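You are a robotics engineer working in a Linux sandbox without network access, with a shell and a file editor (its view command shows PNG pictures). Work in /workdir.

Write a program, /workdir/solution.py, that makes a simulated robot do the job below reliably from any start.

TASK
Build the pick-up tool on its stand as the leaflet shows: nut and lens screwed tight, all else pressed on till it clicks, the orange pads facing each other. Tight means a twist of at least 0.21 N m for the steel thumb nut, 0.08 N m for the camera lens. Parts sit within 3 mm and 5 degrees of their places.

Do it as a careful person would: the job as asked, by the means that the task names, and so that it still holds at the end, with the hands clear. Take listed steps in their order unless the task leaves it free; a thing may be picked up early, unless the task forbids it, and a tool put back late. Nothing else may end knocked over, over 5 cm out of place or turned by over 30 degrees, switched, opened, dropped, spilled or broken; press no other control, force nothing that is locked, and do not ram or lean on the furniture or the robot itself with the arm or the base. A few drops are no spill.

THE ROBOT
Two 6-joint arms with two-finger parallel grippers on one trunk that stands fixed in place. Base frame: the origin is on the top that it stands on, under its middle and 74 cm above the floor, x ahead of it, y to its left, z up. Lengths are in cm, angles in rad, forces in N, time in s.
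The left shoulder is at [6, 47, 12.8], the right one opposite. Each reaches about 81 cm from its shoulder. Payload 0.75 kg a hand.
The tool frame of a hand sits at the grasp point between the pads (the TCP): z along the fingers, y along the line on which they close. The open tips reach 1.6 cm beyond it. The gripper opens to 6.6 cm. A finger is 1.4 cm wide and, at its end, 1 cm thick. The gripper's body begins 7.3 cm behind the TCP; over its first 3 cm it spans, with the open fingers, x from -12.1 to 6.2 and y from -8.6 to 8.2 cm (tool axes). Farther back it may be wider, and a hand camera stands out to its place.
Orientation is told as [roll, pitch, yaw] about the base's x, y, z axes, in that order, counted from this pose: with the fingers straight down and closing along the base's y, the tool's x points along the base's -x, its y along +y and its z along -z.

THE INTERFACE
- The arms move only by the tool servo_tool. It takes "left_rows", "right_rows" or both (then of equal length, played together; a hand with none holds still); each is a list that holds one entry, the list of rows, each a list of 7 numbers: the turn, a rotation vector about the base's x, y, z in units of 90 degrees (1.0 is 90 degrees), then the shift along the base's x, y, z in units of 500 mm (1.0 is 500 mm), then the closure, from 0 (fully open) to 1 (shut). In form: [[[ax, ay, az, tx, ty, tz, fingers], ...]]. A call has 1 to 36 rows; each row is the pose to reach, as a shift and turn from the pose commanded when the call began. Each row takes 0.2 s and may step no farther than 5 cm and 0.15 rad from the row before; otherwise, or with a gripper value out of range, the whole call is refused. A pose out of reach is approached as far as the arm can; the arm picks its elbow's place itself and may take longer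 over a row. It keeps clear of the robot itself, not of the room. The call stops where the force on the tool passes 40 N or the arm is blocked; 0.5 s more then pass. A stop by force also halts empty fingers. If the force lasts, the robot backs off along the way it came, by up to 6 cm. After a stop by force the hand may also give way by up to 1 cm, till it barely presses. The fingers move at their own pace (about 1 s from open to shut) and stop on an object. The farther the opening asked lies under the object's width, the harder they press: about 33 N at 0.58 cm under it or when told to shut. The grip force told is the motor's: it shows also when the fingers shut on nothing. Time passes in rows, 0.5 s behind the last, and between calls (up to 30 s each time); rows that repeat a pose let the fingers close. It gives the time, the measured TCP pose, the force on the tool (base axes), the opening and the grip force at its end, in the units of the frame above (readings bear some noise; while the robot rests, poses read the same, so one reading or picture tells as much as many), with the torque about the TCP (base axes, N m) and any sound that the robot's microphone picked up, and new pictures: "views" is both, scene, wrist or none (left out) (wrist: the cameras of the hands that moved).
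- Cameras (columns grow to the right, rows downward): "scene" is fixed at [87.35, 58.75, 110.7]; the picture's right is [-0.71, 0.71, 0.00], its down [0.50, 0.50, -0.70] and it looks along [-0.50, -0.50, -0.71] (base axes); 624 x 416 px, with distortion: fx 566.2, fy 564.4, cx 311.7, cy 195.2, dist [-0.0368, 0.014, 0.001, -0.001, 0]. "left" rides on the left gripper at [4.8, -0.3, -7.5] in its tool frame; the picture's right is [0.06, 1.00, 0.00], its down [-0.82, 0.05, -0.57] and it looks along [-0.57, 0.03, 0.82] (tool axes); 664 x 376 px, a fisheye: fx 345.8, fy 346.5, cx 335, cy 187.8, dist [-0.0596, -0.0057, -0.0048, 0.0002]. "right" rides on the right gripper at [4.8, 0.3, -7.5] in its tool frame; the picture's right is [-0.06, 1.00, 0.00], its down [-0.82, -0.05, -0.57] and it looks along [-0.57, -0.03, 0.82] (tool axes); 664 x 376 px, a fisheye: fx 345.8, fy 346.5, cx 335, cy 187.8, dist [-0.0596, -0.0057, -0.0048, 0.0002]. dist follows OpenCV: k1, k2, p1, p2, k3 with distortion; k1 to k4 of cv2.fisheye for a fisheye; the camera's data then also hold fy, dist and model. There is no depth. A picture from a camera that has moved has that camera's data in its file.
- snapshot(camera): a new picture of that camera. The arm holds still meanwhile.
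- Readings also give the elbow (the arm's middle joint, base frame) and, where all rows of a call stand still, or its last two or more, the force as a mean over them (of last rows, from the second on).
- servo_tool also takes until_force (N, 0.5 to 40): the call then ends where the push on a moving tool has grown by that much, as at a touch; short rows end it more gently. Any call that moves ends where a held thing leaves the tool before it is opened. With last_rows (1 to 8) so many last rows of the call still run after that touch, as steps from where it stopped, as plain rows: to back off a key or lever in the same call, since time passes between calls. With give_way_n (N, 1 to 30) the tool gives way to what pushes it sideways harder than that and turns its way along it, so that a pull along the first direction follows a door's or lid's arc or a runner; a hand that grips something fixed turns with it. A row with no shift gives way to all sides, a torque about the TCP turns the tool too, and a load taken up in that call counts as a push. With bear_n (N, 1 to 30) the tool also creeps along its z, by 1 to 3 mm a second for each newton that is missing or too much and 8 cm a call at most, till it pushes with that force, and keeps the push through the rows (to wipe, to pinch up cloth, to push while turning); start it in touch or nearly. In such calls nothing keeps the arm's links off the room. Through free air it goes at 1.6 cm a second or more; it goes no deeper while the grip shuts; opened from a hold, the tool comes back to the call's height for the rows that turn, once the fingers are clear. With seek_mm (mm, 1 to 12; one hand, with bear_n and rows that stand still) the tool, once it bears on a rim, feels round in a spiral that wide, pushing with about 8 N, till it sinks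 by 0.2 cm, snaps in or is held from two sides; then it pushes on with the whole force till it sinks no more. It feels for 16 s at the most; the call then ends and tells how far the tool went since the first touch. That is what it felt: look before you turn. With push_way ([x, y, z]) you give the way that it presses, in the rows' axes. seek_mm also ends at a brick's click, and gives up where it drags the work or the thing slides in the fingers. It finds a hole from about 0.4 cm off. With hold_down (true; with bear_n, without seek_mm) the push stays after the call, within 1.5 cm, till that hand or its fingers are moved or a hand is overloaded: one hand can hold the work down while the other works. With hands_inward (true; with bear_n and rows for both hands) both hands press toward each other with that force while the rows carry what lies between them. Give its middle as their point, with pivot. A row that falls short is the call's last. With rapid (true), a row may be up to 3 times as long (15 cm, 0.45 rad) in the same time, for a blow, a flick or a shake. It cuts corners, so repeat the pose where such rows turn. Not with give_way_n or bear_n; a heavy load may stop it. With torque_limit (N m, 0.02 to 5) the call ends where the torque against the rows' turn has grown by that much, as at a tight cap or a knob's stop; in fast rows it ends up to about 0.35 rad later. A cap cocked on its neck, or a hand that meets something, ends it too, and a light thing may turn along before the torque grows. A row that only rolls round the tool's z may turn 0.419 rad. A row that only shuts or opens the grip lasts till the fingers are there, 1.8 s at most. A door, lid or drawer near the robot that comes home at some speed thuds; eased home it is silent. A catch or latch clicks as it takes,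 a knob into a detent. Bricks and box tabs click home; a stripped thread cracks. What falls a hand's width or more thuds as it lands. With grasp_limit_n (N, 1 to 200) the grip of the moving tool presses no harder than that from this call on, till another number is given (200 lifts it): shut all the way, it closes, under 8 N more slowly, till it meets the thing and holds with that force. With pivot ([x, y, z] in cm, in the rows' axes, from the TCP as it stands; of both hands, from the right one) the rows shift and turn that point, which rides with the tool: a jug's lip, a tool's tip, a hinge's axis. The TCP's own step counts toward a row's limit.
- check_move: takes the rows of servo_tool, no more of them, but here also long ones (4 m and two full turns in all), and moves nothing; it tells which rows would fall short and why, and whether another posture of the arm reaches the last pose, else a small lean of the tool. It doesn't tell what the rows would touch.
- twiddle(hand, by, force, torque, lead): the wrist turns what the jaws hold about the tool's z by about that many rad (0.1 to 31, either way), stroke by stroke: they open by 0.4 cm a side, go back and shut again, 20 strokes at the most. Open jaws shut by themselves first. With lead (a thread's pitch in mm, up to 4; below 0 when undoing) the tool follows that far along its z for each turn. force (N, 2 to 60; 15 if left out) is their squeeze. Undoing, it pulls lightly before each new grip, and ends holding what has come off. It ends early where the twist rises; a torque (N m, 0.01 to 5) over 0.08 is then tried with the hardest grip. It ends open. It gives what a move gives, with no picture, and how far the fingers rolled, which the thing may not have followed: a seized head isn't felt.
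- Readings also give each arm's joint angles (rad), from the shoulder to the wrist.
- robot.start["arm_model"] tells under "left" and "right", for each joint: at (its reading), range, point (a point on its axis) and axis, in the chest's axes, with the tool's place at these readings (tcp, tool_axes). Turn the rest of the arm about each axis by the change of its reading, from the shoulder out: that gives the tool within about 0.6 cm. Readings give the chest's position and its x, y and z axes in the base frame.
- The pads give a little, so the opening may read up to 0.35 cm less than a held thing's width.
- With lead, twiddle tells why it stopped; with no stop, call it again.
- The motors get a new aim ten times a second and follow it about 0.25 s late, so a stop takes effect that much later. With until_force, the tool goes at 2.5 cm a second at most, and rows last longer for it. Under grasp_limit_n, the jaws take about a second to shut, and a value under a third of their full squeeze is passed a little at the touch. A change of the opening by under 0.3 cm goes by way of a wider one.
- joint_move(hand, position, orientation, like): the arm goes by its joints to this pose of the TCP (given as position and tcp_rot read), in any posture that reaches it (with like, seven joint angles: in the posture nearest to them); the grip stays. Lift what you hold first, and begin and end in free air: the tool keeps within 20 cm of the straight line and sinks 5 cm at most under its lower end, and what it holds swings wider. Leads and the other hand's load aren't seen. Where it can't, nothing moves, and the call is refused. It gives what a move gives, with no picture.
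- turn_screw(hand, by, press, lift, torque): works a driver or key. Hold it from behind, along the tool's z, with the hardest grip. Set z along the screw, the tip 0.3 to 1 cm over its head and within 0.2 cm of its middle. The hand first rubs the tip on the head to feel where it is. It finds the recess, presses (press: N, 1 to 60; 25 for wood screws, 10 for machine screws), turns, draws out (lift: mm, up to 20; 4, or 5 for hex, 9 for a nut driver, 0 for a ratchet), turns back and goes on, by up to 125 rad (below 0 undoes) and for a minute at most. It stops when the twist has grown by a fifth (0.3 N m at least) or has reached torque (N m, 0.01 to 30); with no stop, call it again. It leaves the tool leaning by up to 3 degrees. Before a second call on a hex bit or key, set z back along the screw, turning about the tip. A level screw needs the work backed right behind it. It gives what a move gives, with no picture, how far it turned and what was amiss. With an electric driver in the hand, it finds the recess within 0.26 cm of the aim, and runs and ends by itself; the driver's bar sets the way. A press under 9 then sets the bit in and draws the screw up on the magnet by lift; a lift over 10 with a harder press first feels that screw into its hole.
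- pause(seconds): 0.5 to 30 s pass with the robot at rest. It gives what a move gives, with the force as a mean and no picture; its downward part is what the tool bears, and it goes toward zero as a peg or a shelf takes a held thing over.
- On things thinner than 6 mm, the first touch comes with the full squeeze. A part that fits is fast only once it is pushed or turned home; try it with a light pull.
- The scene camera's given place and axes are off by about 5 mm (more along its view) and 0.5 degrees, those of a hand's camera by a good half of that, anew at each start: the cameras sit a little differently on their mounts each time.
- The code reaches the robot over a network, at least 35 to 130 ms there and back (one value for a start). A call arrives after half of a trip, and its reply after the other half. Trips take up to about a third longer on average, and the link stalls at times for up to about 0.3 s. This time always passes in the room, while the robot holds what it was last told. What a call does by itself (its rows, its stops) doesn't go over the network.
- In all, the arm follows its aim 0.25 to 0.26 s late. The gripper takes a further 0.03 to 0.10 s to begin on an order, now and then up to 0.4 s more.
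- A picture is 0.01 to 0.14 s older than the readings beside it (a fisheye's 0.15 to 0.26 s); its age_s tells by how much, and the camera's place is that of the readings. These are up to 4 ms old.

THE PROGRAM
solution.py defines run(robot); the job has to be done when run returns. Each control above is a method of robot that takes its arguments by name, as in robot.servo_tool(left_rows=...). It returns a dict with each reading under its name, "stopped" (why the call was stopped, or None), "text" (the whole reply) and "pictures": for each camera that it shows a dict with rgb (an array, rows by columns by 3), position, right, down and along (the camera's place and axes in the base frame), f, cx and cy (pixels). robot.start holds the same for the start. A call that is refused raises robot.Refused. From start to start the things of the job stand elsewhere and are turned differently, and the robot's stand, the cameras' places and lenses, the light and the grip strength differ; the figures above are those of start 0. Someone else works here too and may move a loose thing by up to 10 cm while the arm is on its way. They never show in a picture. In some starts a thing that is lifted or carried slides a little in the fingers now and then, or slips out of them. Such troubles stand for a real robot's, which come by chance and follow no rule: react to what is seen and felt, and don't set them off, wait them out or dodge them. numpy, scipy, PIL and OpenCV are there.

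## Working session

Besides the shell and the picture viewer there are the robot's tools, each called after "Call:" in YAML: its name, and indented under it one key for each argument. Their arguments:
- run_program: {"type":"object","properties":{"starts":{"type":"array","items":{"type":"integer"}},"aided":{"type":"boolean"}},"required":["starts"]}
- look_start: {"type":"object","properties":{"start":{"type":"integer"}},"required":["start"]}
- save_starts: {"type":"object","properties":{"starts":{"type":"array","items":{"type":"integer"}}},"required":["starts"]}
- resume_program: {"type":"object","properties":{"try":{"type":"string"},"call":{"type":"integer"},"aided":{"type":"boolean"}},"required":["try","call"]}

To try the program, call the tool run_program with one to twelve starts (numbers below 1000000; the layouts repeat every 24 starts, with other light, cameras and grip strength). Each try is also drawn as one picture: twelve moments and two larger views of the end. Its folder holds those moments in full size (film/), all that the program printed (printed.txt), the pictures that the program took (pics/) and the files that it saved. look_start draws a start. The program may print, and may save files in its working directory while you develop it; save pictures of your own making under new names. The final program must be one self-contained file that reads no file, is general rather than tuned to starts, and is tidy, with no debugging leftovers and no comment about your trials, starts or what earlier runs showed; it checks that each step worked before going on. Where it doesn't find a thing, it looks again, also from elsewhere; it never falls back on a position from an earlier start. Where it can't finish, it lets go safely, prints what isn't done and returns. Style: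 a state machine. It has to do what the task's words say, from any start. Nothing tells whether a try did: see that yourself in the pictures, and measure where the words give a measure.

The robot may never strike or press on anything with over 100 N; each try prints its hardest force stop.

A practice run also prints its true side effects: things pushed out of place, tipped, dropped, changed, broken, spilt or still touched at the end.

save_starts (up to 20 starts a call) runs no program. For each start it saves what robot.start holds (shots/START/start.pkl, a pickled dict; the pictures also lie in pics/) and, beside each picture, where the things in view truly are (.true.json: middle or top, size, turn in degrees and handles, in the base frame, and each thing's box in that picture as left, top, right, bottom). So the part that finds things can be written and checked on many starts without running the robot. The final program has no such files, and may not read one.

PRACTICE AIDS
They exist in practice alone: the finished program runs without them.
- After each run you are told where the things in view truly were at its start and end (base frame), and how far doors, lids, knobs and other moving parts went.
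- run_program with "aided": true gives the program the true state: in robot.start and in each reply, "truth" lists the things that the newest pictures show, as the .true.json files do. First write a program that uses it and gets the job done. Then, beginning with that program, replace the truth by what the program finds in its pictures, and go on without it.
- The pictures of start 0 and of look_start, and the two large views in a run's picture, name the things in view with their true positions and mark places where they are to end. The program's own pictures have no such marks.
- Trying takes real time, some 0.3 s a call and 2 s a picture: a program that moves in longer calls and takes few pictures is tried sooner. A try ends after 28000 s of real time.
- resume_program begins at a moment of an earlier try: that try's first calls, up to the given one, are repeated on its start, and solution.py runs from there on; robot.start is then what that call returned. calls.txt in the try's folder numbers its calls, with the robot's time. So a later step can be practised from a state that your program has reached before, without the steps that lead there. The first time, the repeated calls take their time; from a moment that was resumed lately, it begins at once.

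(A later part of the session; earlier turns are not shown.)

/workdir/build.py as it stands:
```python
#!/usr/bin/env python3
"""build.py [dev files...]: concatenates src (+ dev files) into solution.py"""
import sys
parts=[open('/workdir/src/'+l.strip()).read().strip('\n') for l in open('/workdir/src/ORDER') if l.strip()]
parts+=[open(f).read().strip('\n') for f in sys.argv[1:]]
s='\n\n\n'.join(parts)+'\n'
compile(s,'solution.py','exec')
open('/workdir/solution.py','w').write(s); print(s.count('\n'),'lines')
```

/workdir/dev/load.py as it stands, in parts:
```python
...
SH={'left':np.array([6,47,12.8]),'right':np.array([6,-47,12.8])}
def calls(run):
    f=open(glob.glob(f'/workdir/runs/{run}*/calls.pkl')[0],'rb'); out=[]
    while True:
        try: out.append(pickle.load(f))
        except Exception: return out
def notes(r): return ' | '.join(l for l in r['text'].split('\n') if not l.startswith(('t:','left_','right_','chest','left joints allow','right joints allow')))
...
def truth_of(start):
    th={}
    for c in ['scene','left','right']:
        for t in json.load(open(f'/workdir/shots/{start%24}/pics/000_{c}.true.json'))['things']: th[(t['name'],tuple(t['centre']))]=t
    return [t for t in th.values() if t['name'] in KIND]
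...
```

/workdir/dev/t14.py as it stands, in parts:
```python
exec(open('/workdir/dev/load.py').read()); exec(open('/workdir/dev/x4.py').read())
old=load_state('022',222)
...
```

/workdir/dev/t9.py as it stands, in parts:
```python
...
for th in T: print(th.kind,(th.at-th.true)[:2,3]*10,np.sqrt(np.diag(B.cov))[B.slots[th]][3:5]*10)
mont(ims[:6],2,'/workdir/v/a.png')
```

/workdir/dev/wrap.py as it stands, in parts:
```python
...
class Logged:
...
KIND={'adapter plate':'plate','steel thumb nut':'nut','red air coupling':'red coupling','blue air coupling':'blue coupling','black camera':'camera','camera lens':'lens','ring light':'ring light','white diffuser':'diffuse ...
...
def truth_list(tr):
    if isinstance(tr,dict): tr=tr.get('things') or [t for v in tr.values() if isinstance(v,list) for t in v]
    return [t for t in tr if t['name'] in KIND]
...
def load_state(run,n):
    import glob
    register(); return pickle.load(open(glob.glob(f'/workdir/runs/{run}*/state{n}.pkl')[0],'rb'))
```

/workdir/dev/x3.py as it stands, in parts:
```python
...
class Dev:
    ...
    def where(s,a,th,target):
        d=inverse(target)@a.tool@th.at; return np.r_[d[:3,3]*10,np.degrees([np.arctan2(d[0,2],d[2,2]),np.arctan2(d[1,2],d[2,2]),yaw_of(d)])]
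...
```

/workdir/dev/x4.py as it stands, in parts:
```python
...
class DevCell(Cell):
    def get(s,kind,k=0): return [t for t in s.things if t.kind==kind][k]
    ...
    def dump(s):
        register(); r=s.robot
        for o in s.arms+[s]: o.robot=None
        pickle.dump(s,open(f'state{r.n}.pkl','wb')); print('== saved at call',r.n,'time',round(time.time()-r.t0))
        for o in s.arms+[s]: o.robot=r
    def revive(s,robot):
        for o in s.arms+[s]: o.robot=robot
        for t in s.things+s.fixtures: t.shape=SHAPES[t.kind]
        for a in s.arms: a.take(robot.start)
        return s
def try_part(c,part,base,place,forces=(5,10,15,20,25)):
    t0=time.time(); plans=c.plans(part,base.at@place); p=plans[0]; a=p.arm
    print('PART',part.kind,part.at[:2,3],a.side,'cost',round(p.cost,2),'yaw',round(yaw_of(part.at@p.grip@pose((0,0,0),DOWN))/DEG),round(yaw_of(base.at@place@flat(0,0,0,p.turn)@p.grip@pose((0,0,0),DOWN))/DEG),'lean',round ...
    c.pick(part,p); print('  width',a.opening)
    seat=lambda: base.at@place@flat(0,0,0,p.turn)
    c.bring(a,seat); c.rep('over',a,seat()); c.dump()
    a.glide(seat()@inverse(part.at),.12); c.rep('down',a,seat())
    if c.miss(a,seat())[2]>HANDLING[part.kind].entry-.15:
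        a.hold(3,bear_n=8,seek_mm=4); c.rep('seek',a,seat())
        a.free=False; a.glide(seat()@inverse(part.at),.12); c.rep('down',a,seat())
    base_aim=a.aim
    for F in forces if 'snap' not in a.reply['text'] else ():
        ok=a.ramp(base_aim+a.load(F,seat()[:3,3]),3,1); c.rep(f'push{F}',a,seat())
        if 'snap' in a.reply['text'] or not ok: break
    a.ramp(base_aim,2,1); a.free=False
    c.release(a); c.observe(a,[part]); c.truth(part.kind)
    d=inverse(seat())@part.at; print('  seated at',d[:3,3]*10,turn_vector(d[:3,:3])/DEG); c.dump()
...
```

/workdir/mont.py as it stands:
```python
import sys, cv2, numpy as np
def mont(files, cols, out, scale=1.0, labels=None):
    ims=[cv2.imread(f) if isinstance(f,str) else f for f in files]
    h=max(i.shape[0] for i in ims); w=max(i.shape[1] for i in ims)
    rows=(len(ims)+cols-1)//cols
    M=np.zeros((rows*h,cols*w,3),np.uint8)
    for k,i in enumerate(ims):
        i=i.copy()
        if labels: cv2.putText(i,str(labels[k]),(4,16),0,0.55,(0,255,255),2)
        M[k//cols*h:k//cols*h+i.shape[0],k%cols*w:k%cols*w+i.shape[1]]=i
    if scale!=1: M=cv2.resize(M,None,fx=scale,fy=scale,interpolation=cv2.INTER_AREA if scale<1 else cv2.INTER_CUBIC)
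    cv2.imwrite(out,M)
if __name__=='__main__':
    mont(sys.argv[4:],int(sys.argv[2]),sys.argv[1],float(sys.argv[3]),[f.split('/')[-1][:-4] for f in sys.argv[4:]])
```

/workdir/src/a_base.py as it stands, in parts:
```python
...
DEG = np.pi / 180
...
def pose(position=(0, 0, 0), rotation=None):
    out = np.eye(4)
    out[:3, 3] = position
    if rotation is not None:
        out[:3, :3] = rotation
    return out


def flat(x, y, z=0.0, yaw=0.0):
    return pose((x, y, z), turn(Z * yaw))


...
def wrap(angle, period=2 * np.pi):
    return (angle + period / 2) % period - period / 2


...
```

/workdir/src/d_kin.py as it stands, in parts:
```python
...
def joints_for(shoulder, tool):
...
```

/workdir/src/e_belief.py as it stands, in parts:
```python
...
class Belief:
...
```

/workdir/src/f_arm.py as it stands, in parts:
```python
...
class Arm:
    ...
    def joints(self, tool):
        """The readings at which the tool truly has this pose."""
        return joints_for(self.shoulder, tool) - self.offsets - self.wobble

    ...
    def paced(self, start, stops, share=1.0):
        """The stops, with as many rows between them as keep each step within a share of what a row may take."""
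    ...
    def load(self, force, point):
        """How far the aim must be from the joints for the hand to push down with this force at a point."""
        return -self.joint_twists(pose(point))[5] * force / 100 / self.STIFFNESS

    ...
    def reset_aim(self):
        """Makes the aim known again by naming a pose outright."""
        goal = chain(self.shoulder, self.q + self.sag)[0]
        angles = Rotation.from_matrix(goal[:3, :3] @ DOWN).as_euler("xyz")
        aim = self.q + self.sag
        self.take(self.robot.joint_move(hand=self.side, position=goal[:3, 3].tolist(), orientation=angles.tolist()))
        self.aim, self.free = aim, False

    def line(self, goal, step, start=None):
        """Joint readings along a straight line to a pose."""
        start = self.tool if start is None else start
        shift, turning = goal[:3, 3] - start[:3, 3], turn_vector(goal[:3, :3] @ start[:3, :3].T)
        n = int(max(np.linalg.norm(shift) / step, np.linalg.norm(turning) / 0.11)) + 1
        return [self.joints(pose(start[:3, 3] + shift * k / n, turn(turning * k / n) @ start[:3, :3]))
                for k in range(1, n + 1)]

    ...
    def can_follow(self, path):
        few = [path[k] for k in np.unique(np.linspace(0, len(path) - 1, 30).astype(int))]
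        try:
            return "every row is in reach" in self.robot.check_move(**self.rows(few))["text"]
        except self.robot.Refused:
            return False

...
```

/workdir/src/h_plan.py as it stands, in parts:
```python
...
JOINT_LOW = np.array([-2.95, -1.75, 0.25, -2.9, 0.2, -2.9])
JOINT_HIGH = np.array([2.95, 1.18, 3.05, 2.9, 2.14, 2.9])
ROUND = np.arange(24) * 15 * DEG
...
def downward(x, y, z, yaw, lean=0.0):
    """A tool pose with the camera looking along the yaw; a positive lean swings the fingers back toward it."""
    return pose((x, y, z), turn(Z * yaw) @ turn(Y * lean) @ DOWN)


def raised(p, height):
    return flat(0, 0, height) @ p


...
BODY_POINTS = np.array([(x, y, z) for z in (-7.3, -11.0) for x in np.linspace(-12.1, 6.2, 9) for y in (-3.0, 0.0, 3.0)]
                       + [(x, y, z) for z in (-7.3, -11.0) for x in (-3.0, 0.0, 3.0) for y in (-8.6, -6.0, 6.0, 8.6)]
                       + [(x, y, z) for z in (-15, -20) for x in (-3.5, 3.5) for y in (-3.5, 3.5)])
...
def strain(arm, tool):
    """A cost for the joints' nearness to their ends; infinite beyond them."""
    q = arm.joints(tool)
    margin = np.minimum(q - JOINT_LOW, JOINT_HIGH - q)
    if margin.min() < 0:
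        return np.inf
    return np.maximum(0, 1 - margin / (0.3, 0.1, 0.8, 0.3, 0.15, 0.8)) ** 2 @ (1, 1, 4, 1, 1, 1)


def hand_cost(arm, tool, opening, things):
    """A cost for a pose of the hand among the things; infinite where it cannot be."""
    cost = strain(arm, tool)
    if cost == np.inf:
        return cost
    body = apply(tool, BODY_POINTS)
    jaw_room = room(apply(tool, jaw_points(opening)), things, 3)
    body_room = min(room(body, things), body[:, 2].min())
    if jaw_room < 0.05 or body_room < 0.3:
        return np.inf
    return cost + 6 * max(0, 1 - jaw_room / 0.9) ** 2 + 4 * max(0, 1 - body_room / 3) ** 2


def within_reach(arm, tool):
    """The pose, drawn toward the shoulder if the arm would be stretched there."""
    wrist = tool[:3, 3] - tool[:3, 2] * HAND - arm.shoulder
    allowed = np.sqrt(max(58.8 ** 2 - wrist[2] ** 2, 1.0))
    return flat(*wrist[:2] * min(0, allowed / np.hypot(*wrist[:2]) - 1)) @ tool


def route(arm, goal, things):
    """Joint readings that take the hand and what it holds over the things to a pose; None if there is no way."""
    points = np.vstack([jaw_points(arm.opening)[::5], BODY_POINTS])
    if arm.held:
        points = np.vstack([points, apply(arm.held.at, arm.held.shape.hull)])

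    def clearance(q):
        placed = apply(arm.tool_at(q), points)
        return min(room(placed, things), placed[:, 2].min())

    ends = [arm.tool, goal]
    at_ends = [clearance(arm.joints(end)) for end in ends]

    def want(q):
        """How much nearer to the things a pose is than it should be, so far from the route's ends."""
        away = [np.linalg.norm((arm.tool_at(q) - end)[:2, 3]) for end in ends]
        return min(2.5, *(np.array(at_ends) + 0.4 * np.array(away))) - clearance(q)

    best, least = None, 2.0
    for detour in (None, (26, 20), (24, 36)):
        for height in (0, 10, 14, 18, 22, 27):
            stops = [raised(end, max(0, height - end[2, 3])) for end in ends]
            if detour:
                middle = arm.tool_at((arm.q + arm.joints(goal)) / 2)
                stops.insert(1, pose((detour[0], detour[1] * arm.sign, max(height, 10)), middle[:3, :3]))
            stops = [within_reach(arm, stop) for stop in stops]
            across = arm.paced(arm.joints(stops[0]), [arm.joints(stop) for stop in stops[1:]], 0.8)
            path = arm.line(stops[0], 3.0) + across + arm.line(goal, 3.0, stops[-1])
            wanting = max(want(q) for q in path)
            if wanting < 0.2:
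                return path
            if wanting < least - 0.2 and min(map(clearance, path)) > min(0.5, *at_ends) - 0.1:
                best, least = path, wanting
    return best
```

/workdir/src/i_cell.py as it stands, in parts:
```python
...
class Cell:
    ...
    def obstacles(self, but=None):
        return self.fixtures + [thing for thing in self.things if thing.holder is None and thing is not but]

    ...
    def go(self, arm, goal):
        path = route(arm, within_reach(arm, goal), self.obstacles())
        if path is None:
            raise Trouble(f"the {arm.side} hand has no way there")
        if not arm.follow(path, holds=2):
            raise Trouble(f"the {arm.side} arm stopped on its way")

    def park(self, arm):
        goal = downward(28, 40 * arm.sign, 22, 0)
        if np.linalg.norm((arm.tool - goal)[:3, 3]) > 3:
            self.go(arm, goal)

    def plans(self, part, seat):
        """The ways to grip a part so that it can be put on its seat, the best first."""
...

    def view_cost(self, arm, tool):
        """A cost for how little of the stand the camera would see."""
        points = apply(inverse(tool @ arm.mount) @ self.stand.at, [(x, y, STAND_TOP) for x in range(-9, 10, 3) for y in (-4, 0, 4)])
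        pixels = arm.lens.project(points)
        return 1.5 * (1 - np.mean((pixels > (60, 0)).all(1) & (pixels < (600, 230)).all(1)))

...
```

```bash
cd /workdir && cat > dev/t15.py <<'EOF'
exec(open('/workdir/dev/load.py').read())
import sys
run=sys.argv[1]; lo=int(sys.argv[2]); hi=int(sys.argv[3]); h=sys.argv[4]
for n,name,kw,r in calls(run):
    if lo<=n<=hi:
        rows=kw.get(h+'_rows',[[]])[0]
        print(n,name,len(rows),np.round(np.array(rows[-1])*[90,90,90,50,50,50,1],2) if rows else '',{k:v for k,v in kw.items() if 'rows' not in k and k!='views'},r.get('t'),r.get(h+'_position'),r.get(h+'_joint angles'),r.get(h+'_gripper_width'),notes(r)[:200])
        if r.get('truth') and name=='snapshot': print('     ',[(t['name'],t['centre'],t['yaw']) for t in truth_list(r['truth']) if 'camera' in t['name']])
EOF
python3 dev/t15.py 028 418 432 left; python3 dev/t15.py 029 442 450 right
```

```text
418 servo_tool 10 [  4.28  -1.95 171.49  -0.06  -0.15   0.36   0.24] {} 697.0 [12.65, 1.44, 11.68] [1.415, 0.414, 0.0, 1.367, 0.023, 1.401, 1.847] 4.99 
419 servo_tool 1 [0. 0. 0. 0. 0. 0. 1.] {'grasp_limit_n': 12} 698.7 [12.65, 1.4, 11.69] [1.415, 0.414, 0.0, 1.367, 0.023, 1.4, 1.848] 3.86 
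420 servo_tool 1 [ 0.69  0.13  0.   -0.03  0.13 -0.48  1.  ] {} 699.5 [12.67, 1.41, 11.64] [1.415, 0.415, 0.0, 1.365, 0.021, 1.401, 1.848] 3.86 
421 servo_tool 8 [  -4.09    3.54 -171.8     0.      0.      0.      1.  ] {'torque_limit': 0.08} 701.7 [12.6, 1.41, 11.65] [1.417, 0.417, 0.0, 1.363, 0.023, 1.405, 0.534] 3.83 stopped in row 5 (left hand): the torque grew by the amount asked; the commanded pose is now the measured one
422 servo_tool 1 [-1.14 -0.24 -0.09 -0.02 -0.19  0.7   1.  ] {} 702.5 [12.6, 1.4, 11.66] [1.419, 0.417, 0.0, 1.363, 0.021, 1.405, 0.541] 3.83 
423 servo_tool 1 [0.   0.   0.   0.   0.   0.   0.24] {} 703.5 [12.62, 1.26, 11.74] [1.419, 0.414, 0.0, 1.363, 0.019, 1.398, 0.543] 5.0 
424 snapshot 0  {'camera': 'left'} None None None None taken
      [('black camera', [12.5, 0.6, 7.7], -177.0), ('camera lens', [12.5, 0.6, 11.5], -22.0)]
425 servo_tool 6 [ 1.24 -0.84 76.17  0.37 -0.08  0.55  0.24] {} 705.4 [13.04, 1.34, 12.67] [1.417, 0.41, 0.0, 1.339, 0.0, 1.431, 1.876] 5.0 
426 servo_tool 1 [0. 0. 0. 0. 0. 0. 1.] {'grasp_limit_n': 12} 707.2 [13.03, 1.27, 12.79] [1.417, 0.41, 0.0, 1.333, 0.002, 1.433, 1.881] 3.8 
427 servo_tool 1 [ 0.68  0.15  0.01 -0.04  0.13 -0.48  1.  ] {} 708.0 [13.06, 1.23, 12.75] [1.417, 0.41, 0.0, 1.335, 0.0, 1.429, 1.881] 3.83 
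428 servo_tool 8 [  -5.13    3.04 -171.78    0.      0.      0.      1.  ] {'torque_limit': 0.08} 709.6 [12.93, 1.12, 12.3] [1.415, 0.41, 0.0, 1.351, 0.016, 1.403, 0.937] 3.83 stopped in row 4 (left hand): the torque grew by the amount asked; the commanded pose is now the measured one
429 servo_tool 1 [-0.18  0.68  0.48  0.    0.15  0.12  1.  ] {} 710.4 [12.91, 1.14, 12.31] [1.412, 0.41, 0.0, 1.351, 0.023, 1.405, 0.942] 3.83 
430 servo_tool 1 [0.   0.   0.   0.   0.   0.   0.24] {} 711.3 [12.89, 1.21, 12.33] [1.412, 0.41, 0.0, 1.351, 0.023, 1.408, 0.942] 5.03 
431 snapshot 0  {'camera': 'left'} None None None None taken
      [('black camera', [12.5, 0.6, 7.7], -177.0), ('camera lens', [12.5, 0.6, 11.5], -24.0)]
432 servo_tool 5 [ 1.4  -1.18 52.04 -0.26 -0.04 -0.12  0.24] {} 713.0 [12.9, 1.39, 12.27] [1.419, 0.41, 0.0, 1.353, 0.005, 1.414, 1.871] 5.03 
442 snapshot 0  {'camera': 'left'} None None None None taken
      [('black camera', [12.5, 0.6, 7.6], -178.0), ('camera lens', [12.5, 0.6, 11.3], -16.0)]
443 servo_tool 0  {} 730.9 [29.77, -40.94, 21.91] [0.251, -0.382, 0.0, 1.984, -0.002, 1.531, 0.206] 3.66 
444 servo_tool 12 [ -8.47  22.65  28.64 -19.44   6.29 -15.28   0.  ] {} 733.7 [15.45, -33.5, 9.83] [0.824, -0.344, 0.0, 2.407, 0.115, 1.367, 0.34] 6.59 right hand out of reach, approached as far as the arm can: row 9 (row 9: the arm would meet the robot's body; short by 1.3 cm and 0.035 rad) | stops so far: 1 | stopped in row 9 (right hand): the arm 
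```

```bash
cd /workdir && python3 dev/t15.py 029 432 442 left; python3 - <<'EOF'
exec(open('/workdir/dev/load.py').read())
C=calls('029'); print(C[0][3]['left_joint angles'],C[0][3]['left_position'],C[0][3]['left_tcp_rot'],C[0][3]['t']); print(C[1][3]['left_tcp_rot'])
print([c[3]['text'] for c in C if c[0]==444][0][-900:])
EOF
```

```text
432 start 0  {} 712.7 [13.08, 1.44, 12.47] [1.415, 0.412, 0.0, 1.342, 0.002, 1.429, 2.539] 4.96 
433 servo_tool 8 [ -2.37   1.5  -39.32  -0.14  -0.16  -0.74   0.24] {} 714.9 [12.54, 0.96, 11.79] [1.415, 0.412, 0.0, 1.365, 0.033, 1.379, 1.85] 4.96 
434 servo_tool 1 [0. 0. 0. 0. 0. 0. 1.] {'grasp_limit_n': 200} 715.9 [12.54, 0.97, 11.68] [1.415, 0.412, 0.0, 1.368, 0.035, 1.377, 1.85] 3.77 
435 servo_tool 4 [ 1.04  0.19  0.01 -0.04  0.22 -0.71  1.  ] {} 717.2 [12.54, 1.03, 11.7] [1.415, 0.412, 0.0, 1.37, 0.033, 1.379, 1.848] 3.77 
436 servo_tool 4 [ 1.05  0.18  0.   -0.04  0.24 -0.71  1.  ] {} 718.6 [12.52, 1.1, 11.58] [1.415, 0.41, 0.0, 1.375, 0.035, 1.375, 1.848] 3.76 
437 servo_tool 4 [ 1.05  0.19  0.   -0.05  0.25 -0.7   1.  ] {} 720.0 [12.51, 1.13, 11.56] [1.415, 0.408, 0.0, 1.381, 0.035, 1.37, 1.848] 3.76 
438 snapshot 0  {'camera': 'left'} None None None None taken
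      [('black camera', [12.5, 0.6, 7.6], -178.0), ('camera lens', [12.5, 0.6, 11.3], -16.0)]
439 servo_tool 3 [-3.13 -0.56 -0.01  0.13 -0.71  2.12  1.  ] {} 721.3 [12.49, 1.13, 11.59] [1.415, 0.408, 0.0, 1.379, 0.035, 1.372, 1.845] 3.76 
440 servo_tool 1 [0.   0.   0.   0.   0.   0.   0.21] {} 722.3 [12.48, 1.24, 11.59] [1.415, 0.408, 0.0, 1.379, 0.035, 1.377, 1.845] 5.17 
441 servo_tool 10 [-1.86  0.43 -0.22 -0.3  -0.09  6.07  0.21] {} 724.8 [12.3, 1.08, 16.92] [1.415, 0.38, 0.0, 1.243, 0.045, 1.532, 1.845] 5.17 
442 snapshot 0  {'camera': 'left'} None None None None taken
      [('black camera', [12.5, 0.6, 7.6], -178.0), ('camera lens', [12.5, 0.6, 11.3], -16.0)]
[1.415, 0.412, 0.0, 1.342, 0.002, 1.429, 2.539] [13.08, 1.44, 12.47] [0.026, -0.035, 1.124] 712.7
[0.025, 0.026, 0.442]
.09, -0.03]
left_gripper_width: 5.17
left_grasp_force: 0.1
left_joint angles: [0.283, -0.44, 0.0, 2.011, 0.04, 1.573, 0.197]
left_elbow: [-0.71, 49.18, 42.33]
right_position: [15.45, -33.5, 9.83]
right_tcp_rot: [0.0, 0.306, 0.443]
right_wrist_force: [-3.9, -1.9, -2.3]
right_torque: [0.1, -0.07, -0.16]
right_gripper_width: 6.59
right_grasp_force: 0.0
right_joint angles: [0.824, -0.344, 0.0, 2.407, 0.115, 1.367, 0.34]
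right_elbow: [2.96, -50.53, 43.03]
right hand out of reach, approached as far as the arm can: row 9 (row 9: the arm would meet the robot's body; short by 1.3 cm and 0.035 rad)
right joints allow a turn about the tool's z of: [2.618, -3.316]
chest position: [0.02, -0.01, 12.79]
chest axes: [[1.0, 0.0, 0.0], [0.0, 1.0, 0.0], [0.0, 0.0, 1.0]]
stops so far: 1
stopped in row 9 (right hand): the arm was blocked (arm near the robot's body); the commanded pose is now the measured one
```

```bash
cd /workdir && cat > dev/x5.py <<'EOF'
def run(robot):
    B=Belief(); arms=[Arm(robot,h,B) for h in ('left','right')]
    rng=np.random.default_rng(1); out=[]; t0=time.time()
    for i in range(2400):
        a=arms[i%2]
        if i<1500:
            th=rng.uniform(-20,115)*DEG*-a.sign; r=rng.uniform(9,22); xy=a.shoulder[:2]+r*np.array([np.cos(th),np.sin(th)])
            yaw=th+(rng.normal(0,30*DEG) if rng.random()<.6 else rng.uniform(-2.6,2.6))
        else:
            th=rng.uniform(-25,115)*DEG*a.sign; r=rng.uniform(6,18); xy=r*np.array([np.cos(th),np.sin(th)])
            yaw=np.arctan2(*(xy-a.shoulder[:2])[::-1])+rng.uniform(-2.6,2.6)
        T=downward(*xy,rng.choice([2.2,rng.uniform(2,20)]),yaw,rng.uniform(-40,36)*DEG)
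        q=joints_for(a.shoulder,T)
        if (q<JOINT_LOW).any() or (q>JOINT_HIGH).any(): continue
        try: txt=robot.check_move(**a.rows([q]))['text']
        except robot.Refused as e: txt='REFUSED '+str(e)
        out.append((a.side,T,q,txt))
    pickle.dump(out,open('reach.pkl','wb')); print(len(out),time.time()-t0)
    for o in out[:12]: print(o[3][:300])
EOF
python3 build.py dev/wrap.py dev/x5.py
```

```text
1150 lines
```

Call:
run_program:
  starts: [2]

```text
start 2: the program ran to its end; ended at 163 s after 2340 calls; force stops 0; side effects: none; picture: runs/030_start2/film.png
truly, at the start (base frame, cm): adapter plate middle [4.2, 18.1, 1.2], turned -98.0 degrees; steel thumb nut middle [34.8, -1.5, 1.0], turned 118.0 degrees; red air coupling middle [36.9, -11.4, 1.3], turned 116.0 degrees; blue air coupling middle [27.9, 16.1, 1.3], turned 130.0 degrees; black camera middle [41.3, 19.1, 2.5], turned -55.0 degrees; camera lens middle [27.8, 5.3, 1.8], turned -47.0 degrees; ring light middle [16.6, 23.7, 0.8], turned -102.0 degrees; white diffuser middle [19.2, 13.9, 0.6], turned -22.0 degrees; gripper body middle [1.0, -15.8, 2.0], turned 166.0 degrees; vacuum block middle [24.9, -1.9, 3.1], turned 93.0 degrees; gripper finger middle [25.2, -39.0, 2.2], turned 92.0 degrees; suction cup middle [9.3, -34.0, 1.0], turned -90.0 degrees; gripper finger middle [12.2, -22.7, 2.2], turned -109.0 degrees; suction cup middle [36.0, -40.1, 1.0], turned 149.0 degrees; leaflet middle [50.8, -7.9, 13.3], turned -88.0 degrees; finger rest middle [14.2, -31.0, 0.7], turned -90.0 degrees
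truly, at the end (base frame, cm): adapter plate middle [4.2, 18.1, 1.2], turned -98.0 degrees; steel thumb nut middle [34.8, -1.5, 1.0], turned 118.0 degrees; red air coupling middle [36.9, -11.4, 1.3], turned 116.0 degrees; blue air coupling middle [27.9, 16.1, 1.3], turned 130.0 degrees; black camera middle [41.3, 19.1, 2.5], turned -55.0 degrees; camera lens middle [27.8, 5.3, 1.8], turned -47.0 degrees; ring light middle [16.6, 23.7, 0.8], turned -102.0 degrees; white diffuser middle [19.2, 13.9, 0.6], turned -22.0 degrees; gripper body middle [1.0, -15.8, 2.0], turned 166.0 degrees; vacuum block middle [24.9, -1.9, 3.1], turned 93.0 degrees; gripper finger middle [25.2, -39.0, 2.2], turned 92.0 degrees; suction cup middle [9.3, -34.0, 1.0], turned -90.0 degrees; gripper finger middle [12.2, -22.7, 2.2], turned -109.0 degrees; suction cup middle [36.0, -40.1, 1.0], turned 149.0 degrees; leaflet middle [50.8, -7.9, 13.3], turned -88.0 degrees; finger rest middle [14.2, -31.0, 0.7], turned -90.0 degrees
2340 477.2086043357849
every row is in reach
every row is in reach
every row is in reach
right hand would fall short: row 1 (row 1: the arm would meet the robot's body; short by 1.9 cm and 0.087 rad; no clear posture reaches the last pose from here)
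left hand would fall short: row 1 (row 1: the arm would meet the robot's body; short by 0.6 cm and 0.017 rad; no clear posture reaches the last pose from here; it does with the tool turned by [0.017, 0.262, 0.052] rad about the base axes)
every row is in reach
every row is in reach
every row is in reach
every row is in reach
every row is in reach
left hand would fall short: row 1 (row 1: the arm would meet the robot's body; short by 3.8 cm and 0.227 rad; no clear posture reaches the last pose from here; it does with the tool turned by [-0.297, 0.367, -0.244] rad about the base axes)
every row is in reach
```

```bash
cd /workdir && cat > dev/t16.py <<'EOF'
exec(open('/workdir/dev/load.py').read())
import re,collections
D=pickle.load(open('/workdir/runs/030_start2/reach.pkl','rb'))
print(collections.Counter(re.sub(r'[-\d.]+','#',d[3])[:90] for d in D))
ok=np.array(['every row' in d[3] for d in D]); T=np.array([d[1] for d in D]); S=np.array([SH[d[0]] for d in D]); Q=np.array([d[2] for d in D])
r=np.linalg.norm((T[:,:3,3]-S)[:,:2],axis=1); rp=np.linalg.norm(T[:,:2,3],axis=1)
near=r<23
print(near.sum(),ok[near].mean(),ok[~near].mean())
th=np.arctan2(*(T[:,:2,3]-S[:,:2]).T[::-1]); yaw=np.arctan2(-T[:,0,1],T[:,1,1]); rel=wrap(yaw-th)
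lean=np.arcsin(-(T[:,0,2]*np.cos(yaw)+T[:,1,2]*np.sin(yaw)))
im=np.full((900,1500,3),255,np.uint8)
for k,(lo,hi) in enumerate([(0,15),(15,30),(30,60),(60,100),(100,150)]):
  for j,(z0,z1) in enumerate([(0,3),(3,11),(11,21)]):
    m=near&(np.abs(rel)>=lo*DEG)&(np.abs(rel)<hi*DEG)&(T[:,2,3]>=z0)&(T[:,2,3]<z1)
    cv2.rectangle(im,(k*300,j*300),(k*300+299,j*300+299),(0,0,0)); cv2.putText(im,f'rel {lo}-{hi} z{z0}-{z1}',(k*300+5,j*300+14),0,.45,(0,0,0))
    for x in (10,15,20): cv2.line(im,(k*300+(x-8)*20,j*300+20),(k*300+(x-8)*20,j*300+299),(220,220,220))
    cv2.line(im,(k*300,j*300+150),(k*300+299,j*300+150),(220,220,220))
    for i in np.flatnonzero(m): cv2.circle(im,(int(k*300+(r[i]-8)*20),int(j*300+150-lean[i]/DEG*3.3)),3,(0,160,0) if ok[i] else (0,0,255),-1)
cv2.imwrite('/workdir/v/a.png',im)
EOF
python3 dev/t16.py
```

```text
Counter({'every row is in reach': 1376, "left hand would fall short: row # (row #: the arm would meet the robot's body; short by # ": 371, "right hand would fall short: row # (row #: the arm would meet the robot's body; short by #": 353, 'right hand would fall short: row # (row #: joint # at its end (# is at the shoulder); shor': 123, 'left hand would fall short: row # (row #: joint # at its end (# is at the shoulder); short': 114, "left hand would fall short: row # (row #: the arm can't take that pose from this posture; ": 1, "right hand would fall short: row # (row #: the arm can't take that pose from this posture;": 1, 'left hand would fall short: row # (row #: the arm would meet the other arm; short by # cm ': 1})
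1452 0.6101928374655647 0.5518018018018018
```

View /workdir/v/a.png

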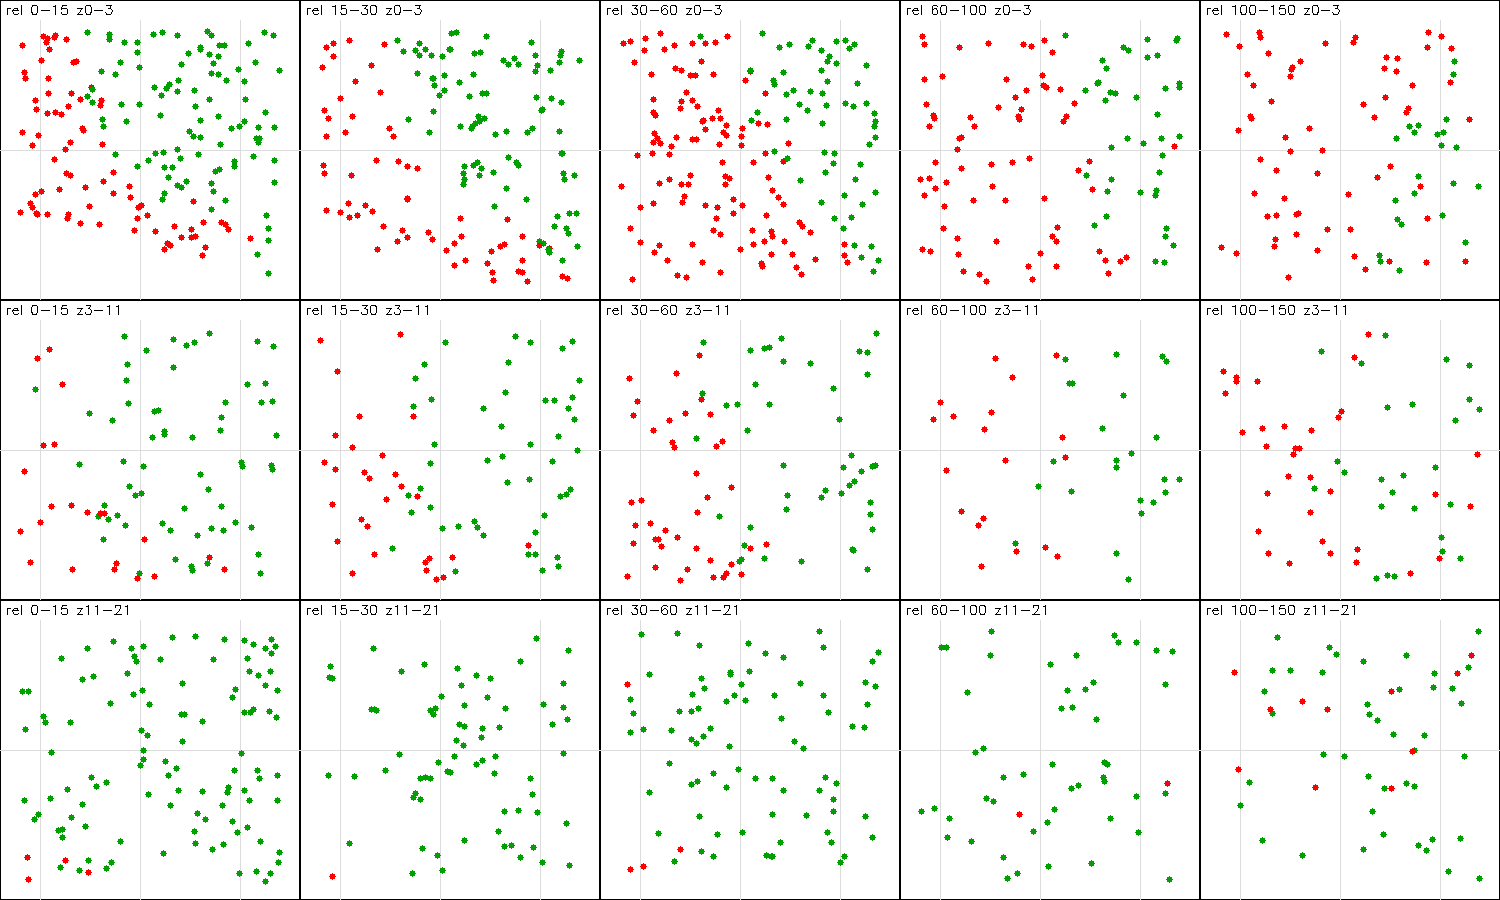

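```bash
cd /workdir && cat > dev/t17.py <<'EOF'
exec(open('/workdir/dev/load.py').read())
import re,collections
from scipy.optimize import minimize
D=pickle.load(open('/workdir/runs/030_start2/reach.pkl','rb'))
J=[d for d in D if 'at its end' in d[3]]
print(collections.Counter(re.search(r'joint (\d)',d[3]).group(1) for d in J))
for j in '1234567':
    L=[d for d in J if f'joint {j} at' in d[3]]
    for d in L[:5]: print(j,d[0],d[2],d[1][:3,3],d[3][60:200])
D=[d for d in D if 'every row' in d[3] or "robot's body" in d[3]]
ok=np.array(['every row' in d[3] for d in D]); T=np.array([d[1] for d in D]); S=np.array([SH[d[0]] for d in D])
r=np.linalg.norm((T[:,:3,3]-S)[:,:2],axis=1); near=r<23
def dist_cyl(P,c,R,top):
    b=np.linalg.norm(P[...,:2]-c[:,None,:2],axis=-1)-R; a=P[...,2]-top
    return np.hypot(np.maximum(b,0),np.maximum(a,0))+np.minimum(np.maximum(a,b),0)
def hand(p):
    # boxes as point sets
    yw,xw,z0,z1,cx,cy,cz,bx,by,bz,fy,fx=p
    pts=[(x,y,z) for x in (-xw,0,xw) for y in np.linspace(-yw,yw,5) for z in (z0,z1)]
    pts+=[(cx,y,z) for y in (-cy,0,cy) for z in (cz,cz-3)]+[(bx,y,z) for y in (-by,0,by) for z in (bz,bz-3)]+[(x,y,0) for y in (-fy,fy) for x in (-fx,fx)]+[(x,y,-16) for x in (-3,3) for y in (-3,3)]
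    return np.array(pts)
p0=[8.4,2,-7.3,-10,6.2,2,-7.3,-12,3,-7.3,4.3,1]
for name,m,c,x0 in (('base',near,S,[7,13,10,2]),('pole',~near,S*0,[6,12,3.5,90])):
    def f(x,hard=False):
        P=np.einsum('nij,kj->nki',T[m][:,:3,:3],hand(x[4:]))+T[m][:,None,:3,3]
        d=np.minimum(dist_cyl(P,c[m],x[0],x[1]),dist_cyl(P,c[m],x[2],x[3])).min(1)
        s=np.where(ok[m],1,-1)
        return (d,s) if hard else np.logaddexp(0,-s*d/.3).clip(0,6).sum()+.3*((x[4:]-p0)**2).sum()
    x=minimize(f,np.r_[x0,p0],method='Powell',options=dict(maxiter=8)).x
    d,s=f(x,True); print(name,x,'wrong',((d*s)<0).sum(),'of',len(d),'worst fails',np.sort(d[s<0])[::-1][:12],'worst ok',np.sort(d[s>0])[:8])
    for i in np.argsort(-d*(s<0))[:5]: print('   ',d[i].round(2),T[m][i][:3,3],[e for e,k in zip(D,m) if k][i][2],[e for e,k in zip(D,m) if k][i][3][65:130])
EOF
python3 dev/t17.py
```

```text
Counter({'6': 235, '1': 1, '5': 1})
1 left [ 2.92 -1.3   2.73  0.59  1.69 -1.5 ] [ 1.32 36.73 14.23]  (1 is at the shoulder); short by 1.0 cm and 0.052 rad; another posture of the arm reaches the last pose)
5 left [-1.12  0.55  1.02 -0.52  1.99  2.19] [16.42  4.69 19.6 ]  (1 is at the shoulder); short by 12.2 cm and 1.396 rad; no clear posture reaches the last pose from here; it does with the tool turned by [
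6 left [-1.    0.08  2.29 -0.24  1.32  2.83] [12.62 28.14  4.13]  (1 is at the shoulder); short by 6.2 cm and 0.489 rad; another posture of the arm reaches the last pose)
6 right [ 1.98 -0.66  2.89 -0.21  0.98 -1.14] [  5.58 -37.34   2.2 ] d (1 is at the shoulder); short by 19.2 cm and 1.239 rad; no clear posture reaches the last pose from here)
6 left [-2.3  -0.65  2.42  0.49  1.21  1.82] [-0.5  26.44 16.88]  (1 is at the shoulder); short by 8.8 cm and 0.559 rad; another posture of the arm reaches the last pose)
6 right [ 2.   -0.67  2.46 -0.36  1.14 -2.07] [  3.48 -26.26  15.18] d (1 is at the shoulder); short by 8.4 cm and 0.506 rad; another posture of the arm reaches the last pose)
6 right [ 0.72 -0.03  2.43  0.19  1.08 -2.78] [ 18.25 -31.97   2.2 ] d (1 is at the shoulder); short by 8.8 cm and 0.663 rad; another posture of the arm reaches the last pose)
base [  9.87  10.68  14.51   0.46   7.35   3.17  -5.7   -9.04   4.3    5.51  -7.6  -11.67   3.22  -7.41   4.18   2.76] wrong 66 of 1391 worst fails [5.06 2.2  2.05 1.41 1.35 1.33 1.31 1.26 0.99 0.79 0.78 0.76] worst ok [-1.05 -0.92 -0.77 -0.73 -0.58 -0.45 -0.38 -0.35]
    5.06 [15.16 44.08 17.45] [-2.06 -1.08  2.62  0.55  2.01 -2.14] robot's body; short by 0.9 cm and 0.017 rad; another posture of t
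    2.2 [ 15.37 -43.08  14.47] [-1.01 -1.02  2.68  0.54  1.78 -2.06]  robot's body; short by 2.0 cm and 0.052 rad; another posture of 
    2.05 [  5.74 -26.49   2.2 ] [ 1.62 -0.49  2.88 -0.14  0.28  0.21]  robot's body; short by 0.3 cm and 0.017 rad; no clear posture re
    1.41 [ 0.76 28.46  2.2 ] [-1.91 -0.52  2.87  0.16  0.4  -0.3 ] robot's body; short by 2.0 cm and 0.087 rad; no clear posture rea
    1.35 [-0.5  28.67  2.2 ] [-1.88 -0.52  2.88 -0.07  0.36  0.13] robot's body; short by 1.9 cm and 0.087 rad; no clear posture rea
pole [  3.27  11.45   1.47  90.     7.78   3.48  -6.41  -9.53   4.07   1.89  -7.45  -8.75   3.01 -10.55   4.81   3.36] wrong 71 of 709 worst fails [4.17 3.87 2.6  2.32 1.93 1.46 1.35 1.31 0.86 0.78 0.75 0.74] worst ok [-1.14 -0.96 -0.96 -0.94 -0.9  -0.75 -0.7  -0.67]
    4.17 [ -4.88 -14.52   2.85] [ 2.01  0.31  1.9  -0.22  1.2  -0.58]  robot's body; short by 13.2 cm and 0.855 rad; another posture of
    3.87 [ -6.29 -14.84  11.63] [1.91 0.11 1.82 0.05 1.36 0.31]  robot's body; short by 4.2 cm and 0.157 rad; no clear posture re
    2.6 [-4.84 10.88  9.89] [-2.03  0.48  1.46  0.33  1.75 -2.6 ] robot's body; short by 5.8 cm and 0.105 rad; another posture of t
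    2.32 [ -1.85 -14.75   2.2 ] [ 1.88  0.24  2.01 -0.13  1.05 -0.56]  robot's body; short by 9.6 cm and 0.593 rad; another posture of 
    1.93 [-0.98  9.23 19.24] [-2.04  0.17  1.6   0.57  1.58 -1.93] robot's body; short by 1.1 cm and 0.017 rad; no clear posture rea
```

```bash
cd /workdir && cat > dev/t17.py <<'EOF'
exec(open('/workdir/dev/load.py').read())
from scipy.optimize import minimize
D=pickle.load(open('/workdir/runs/030_start2/reach.pkl','rb'))
D=[d for d in D if 'every row' in d[3] or "robot's body" in d[3]]
ok=np.array(['every row' in d[3] for d in D]); T=np.array([d[1] for d in D]); S=np.array([SH[d[0]] for d in D]); Q=np.array([d[2] for d in D])
r=np.linalg.norm((T[:,:3,3]-S)[:,:2],axis=1); near=r<23
def dist_cyl(P,c,R,top):
    b=np.linalg.norm(P[...,:2]-c[:,None,:2],axis=-1)-R; a=P[...,2]-top
    return np.hypot(np.maximum(b,0),np.maximum(a,0))+np.minimum(np.maximum(a,b),0)
th=np.arctan2(-(T[:,1,3]-S[:,1])*np.sign(S[:,1]),T[:,0,3]-S[:,0])/DEG
for name,m,c,x0 in (('base',near&(Q[:,2]<2.84)&(T[:,2,3]<14),S,[7,13,10,2]),('pole',~near&(T[:,0,3]>-3),S*0,[6,12,3.5,90])):
  for B in (BODY_POINTS,):
    P=np.einsum('nij,kj->nki',T[m][:,:3,:3],B)+T[m][:,None,:3,3]
    def f(x,hard=False):
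        d=np.minimum(dist_cyl(P,c[m],x[0],x[1]),dist_cyl(P,c[m],x[2],x[3])).min(1)
        s=np.where(ok[m],1,-1)
        return (d,s) if hard else np.logaddexp(0,-s*d/.5).clip(0,6).sum()
    x=minimize(f,x0,method='Powell').x
    d,s=f(x,True); print(name,x,'wrong',((d*s)<0).sum(),'of',len(d),'worst fails',np.sort(d[s<0])[::-1][:12],'worst ok',np.sort(d[s>0])[:8])
    for i in np.argsort(-d*(s<0))[:8]: print('   ',d[i].round(2),T[m][i][:3,3],r[m][i].round(1),th[m][i].round(),Q[m][i])
print('J3>2.84', [(round(a,2),ok[near&(Q[:,2]>a)&(Q[:,2]<a+.03)&(r>16)].mean().round(2),ok[near&(Q[:,2]>a)&(Q[:,2]<a+.03)].mean().round(2)) for a in np.arange(2.75,3.02,.03)])
m=near&(T[:,2,3]<3)&ok; 
for i in np.argsort(r+100*~m)[:12]:
    yaw=np.arctan2(-T[i,0,1],T[i,1,1]); print(r[i].round(1),th[i].round(),'lean',round(np.arcsin(-(T[i,0,2]*np.cos(yaw)+T[i,1,2]*np.sin(yaw)))/DEG),Q[i])
# the real layouts
for st in range(24):
    L=[(round(float(min(np.hypot(t['centre'][0]-6,t['centre'][1]-y) for y in (47,-47))),1),KIND[t['name']],t['centre'][:2]) for t in truth_of(st)]
    L=[l for l in L if l[0]<18.5]
    if L: print(st,L)
EOF
python3 dev/t17.py 2>&1 | grep -v Warn
```

```text
base [ 8.59 15.39 10.74  6.37] wrong 121 of 911 worst fails [3.49 2.86 2.81 2.69 2.57 2.33 2.08 2.04 2.01 1.83 1.81 1.8 ] worst ok [-3.54 -2.74 -2.63 -2.42 -2.34 -2.25 -2.09 -1.98]
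    3.49 [ 18.01 -36.66   6.66] 15.8 41.0 [ 0.35 -0.13  2.43  0.29  1.37 -2.75]
    2.86 [ 15.37 -46.93  11.38] 9.4 0.0 [-0.36 -0.66  2.57  0.17  1.54  0.49]
    2.81 [ 14.3  -36.97   5.62] 13.0 50.0 [ 1.05 -0.1   2.46 -0.11  1.39 -0.14]
    2.69 [ 15.07 -43.04   9.49] 9.9 24.0 [ 0.34 -0.41  2.52  0.04  1.51  0.07]
    2.57 [16.22 49.18  8.65] 10.5 -12.0 [ 0.11 -0.33  2.51  0.05  1.49  0.08]
    2.33 [ 21.67 -51.47   2.2 ] 16.3 -16.0 [-0.66  0.05  2.46  0.33  1.21 -2.81]
    2.08 [ 6.83 34.76  9.73] 12.3 86.0 [-1.34 -0.61  2.57 -0.1   1.35 -0.5 ]
    2.04 [ 3.2  32.87  2.2 ] 14.4 101.0 [-2.17 -0.02  2.53  0.31  1.18  0.33]
pole [-5.28 12.    1.88 90.  ] wrong 103 of 661 worst fails [3.02 3.02 2.74 2.67 2.57 2.33 2.27 2.23 2.22 2.13 2.08 2.08] worst ok [-1.83 -1.67 -1.64 -1.63 -1.62 -1.59 -1.57 -1.56]
    3.02 [ -1.85 -14.75   2.2 ] 33.2 104.0 [ 1.88  0.24  2.01 -0.13  1.05 -0.56]
    3.02 [5.15 6.88 2.2 ] 40.1 91.0 [-1.78  0.18  2.24  1.    0.45 -1.58]
    2.74 [1.39 9.04 4.43] 38.2 97.0 [-1.51  0.18  2.05 -0.49  0.83  1.51]
    2.67 [ 0.18 -7.88  4.09] 39.5 98.0 [ 1.41  0.28  2.03  0.84  0.94 -1.99]
    2.57 [-0.08  7.59  2.2 ] 39.9 99.0 [-1.45  0.29  2.07 -0.85  0.81 -1.22]
    2.33 [ 5.82 -4.75  2.2 ] 42.3 90.0 [1.38 0.62 1.46 0.42 1.47 0.72]
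    2.27 [6.13 1.26 2.2 ] 48.3 90.0 [1.44 0.99 0.77 0.33 1.91 0.57]
    2.23 [ 2.68 -8.6   2.2 ] 38.5 95.0 [ 1.99  0.32  2.07 -0.92  0.94  2.14]
J3>2.84 [(np.float64(2.75), np.float64(0.8), np.float64(0.44)), (np.float64(2.78), np.float64(0.78), np.float64(0.34)), (np.float64(2.81), np.float64(0.62), np.float64(0.31)), (np.float64(2.84), np.float64(0.31), np.float64(0.16)), (np.float64(2.87), np.float64(0.43), np.float64(0.17)), (np.float64(2.9), np.float64(0.33), np.float64(0.1)), (np.float64(2.93), np.float64(0.08), np.float64(0.03)), (np.float64(2.96), np.float64(0.29), np.float64(0.07)), (np.float64(2.99), np.float64(0.0), np.float64(0.0)), (np.float64(3.02), np.float64(0.0), np.float64(0.0))]
12.4 90.0 lean 36 [-1.59  0.02  2.5   0.01  1.24  0.01]
12.4 61.0 lean 16 [ 1.1  -0.28  2.67 -0.02  1.04 -0.06]
12.6 59.0 lean 14 [ 1.03 -0.3   2.68 -0.    1.01 -0.01]
12.6 -2.0 lean 18 [ 0.03 -0.24  2.64 -0.    1.06 -0.01]
12.9 67.0 lean 33 [ 1.   -0.02  2.52  0.11  1.22  0.12]
13.0 93.0 lean 34 [-1.36 -0.01  2.52 -0.19  1.22 -0.19]
13.1 14.0 lean 24 [-0.24 -0.14  2.58 -0.    1.12 -0.  ]
13.1 -13.0 lean 9 [-0.21 -0.36  2.71 -0.01  0.96 -0.07]
13.2 -2.0 lean 7 [ 0.03 -0.39  2.73  0.01  0.93  0.03]
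13.2 15.0 lean 30 [-0.11 -0.06  2.53 -0.11  1.18 -0.13]
13.4 96.0 lean 9 [ 1.59 -0.38  2.69  0.06  0.98  0.27]
13.5 2.0 lean 34 [-0.05  0.01  2.48  0.02  1.24  0.02]
0 [(16.5, 'ring light', [5.6, -30.5]), (18.1, 'cup', [9.9, 29.3])]
1 [(18.0, 'rest', [14.2, -31.0])]
2 [(13.4, 'cup', [9.3, -34.0]), (18.0, 'rest', [14.2, -31.0])]
3 [(14.6, 'gripper body', [19.7, -41.9]), (13.0, 'finger', [13.6, -36.5])]
4 [(16.9, 'plate', [6.1, 30.1]), (15.1, 'finger', [4.2, -32.0]), (15.4, 'finger', [20.4, -41.6]), (18.0, 'rest', [14.2, -31.0])]
5 [(16.3, 'blue coupling', [21.8, -42.9]), (16.1, 'camera', [15.3, 33.9]), (18.0, 'rest', [14.2, -31.0])]
6 [(12.6, 'cup', [10.2, -35.1]), (14.6, 'finger', [20.0, -42.7])]
7 [(18.0, 'rest', [14.2, -31.0])]
9 [(10.9, 'cup', [7.6, -36.2]), (18.0, 'rest', [14.2, -31.0])]
11 [(15.2, 'nut', [-0.2, -33.1])]
12 [(18.0, 'rest', [14.2, -31.0])]
13 [(14.6, 'lens', [10.6, -33.1])]
15 [(16.9, 'blue coupling', [19.2, -36.5]), (17.6, 'finger', [0.9, -30.2]), (18.0, 'rest', [14.2, -31.0])]
16 [(14.8, 'cup', [4.0, -32.3]), (18.0, 'rest', [14.2, -31.0])]
17 [(18.0, 'rest', [14.2, -31.0])]
18 [(14.2, 'cup', [2.1, -33.3]), (18.0, 'rest', [14.2, -31.0])]
19 [(17.1, 'plate', [11.5, 30.8]), (13.1, 'cup', [5.0, -33.9])]
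20 [(18.2, 'plate', [13.7, 30.5]), (18.0, 'rest', [14.2, -31.0])]
21 [(14.4, 'ring light', [20.0, 43.5])]
22 [(16.8, 'plate', [12.5, 31.5]), (18.0, 'rest', [14.2, -31.0])]
23 [(16.2, 'camera', [18.6, 36.8]), (18.0, 'rest', [14.2, -31.0])]
```

```bash
cd /workdir && python3 - <<'EOF'
import re
p='src/h_plan.py'; s=open(p).read()
s=s.replace("JOINT_HIGH = np.array([2.95, 1.18, 3.05, 2.9, 2.14, 2.9])","JOINT_HIGH = np.array([2.95, 1.18, 2.86, 2.9, 2.14, 2.9])")
s=s.replace("@ (1, 1, 4, 1, 1, 1)","@ (1, 1, 4, 1, 1, 1)")
s=s.replace("""    return np.maximum(0, 1 - margin / (0.3, 0.1, 0.8, 0.3, 0.15, 0.8)) ** 2 @ (1, 1, 4, 1, 1, 1)""","""    margin[2] = min(q[2] - JOINT_LOW[2], 5 * (JOINT_HIGH[2] - q[2]))
    return np.maximum(0, 1 - margin / (0.3, 0.1, 0.8, 0.3, 0.15, 0.8)) ** 2 @ (1, 1, 4, 1, 1, 1)""")
s=s.replace("4 * max(0, 1 - body_room / 3) ** 2","8 * max(0, 1 - body_room / 4) ** 2")
s=s.replace('''def route(arm, goal, things):
    """Joint readings that take the hand and what it holds over the things to a pose; None if there is no way."""''','''def routes(arm, goal, things):
    """Paths of joint readings that take the hand and what it holds over the things to a pose, the best first."""''')
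s=s.replace("    best, least = None, 2.0\n","    narrow = []\n")
s=s.replace('''                return path
            if wanting < least - 0.2 and min(map(clearance, path)) > min(0.5, *at_ends) - 0.1:
                best, least = path, wanting
    return best''','''                yield path
            elif wanting < 2 and min(map(clearance, path)) > min(0.5, *at_ends) - 0.1:
                narrow.append((wanting + 0.2 * len(narrow), path))
    yield from (path for _, path in sorted(narrow, key=lambda entry: entry[0]))''')
open(p,'w').write(s)
p='src/i_cell.py'; s=open(p).read()
s=s.replace('''        path = route(arm, within_reach(arm, goal), self.obstacles())
''','''        path = next(filter(arm.can_follow, routes(arm, within_reach(arm, goal), self.obstacles())), None)
''')
s=s.replace('''    def view_cost(''','''    def allowed(self, arm, tool):
        """Whether the robot's guard against meeting itself lets the arm come down to a pose."""
        for other in self.arms:
            if other is not arm:
                self.park(other)
        stops = [within_reach(arm, raised(end, max(0, 20 - end[2, 3]))) for end in (arm.tool, tool)]
        path = arm.paced(arm.q, [arm.joints(stop) for stop in stops], 2) + arm.line(tool, 2, stops[1])
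        return arm.can_follow(path)

    def view_cost(''')
open(p,'w').write(s)
p='dev/x4.py'; s=open(p).read()
s=s.replace("plans=c.plans(part,base.at@place); p=plans[0]; a=p.arm","""plans=c.plans(part,base.at@place); bad=[]
    for p in plans:
        if any(b is p.grip for b in bad): continue
        if c.allowed(p.arm,part.at@p.grip): break
        bad.append(p.grip)
    a=p.arm; print('refused',len(bad))""")
open(p,'w').write(s)
EOF
cat > dev/x3a.py <<'EOF'
class Dev: pass
def run(robot):
    robot=Logged(robot,442); c=load_state('029',442).revive(robot)
    for a in c.arms: print(a.aim-a.q)
    c.arms[0].sag=np.zeros(6); c.arms[0].reset_aim()
    vac=c.get('vacuum block'); gb=c.get('gripper body')
    try_part(c,c.get('cup',0),vac,flat(1.6,0,5.39),(3,6,9,12,16,20))
    try_part(c,c.get('cup',1),vac,flat(-1.6,0,5.39),(3,6,9,12,16,20))
EOF
python3 build.py dev/wrap.py dev/x4.py dev/x3a.py
```

```text
1196 lines
```

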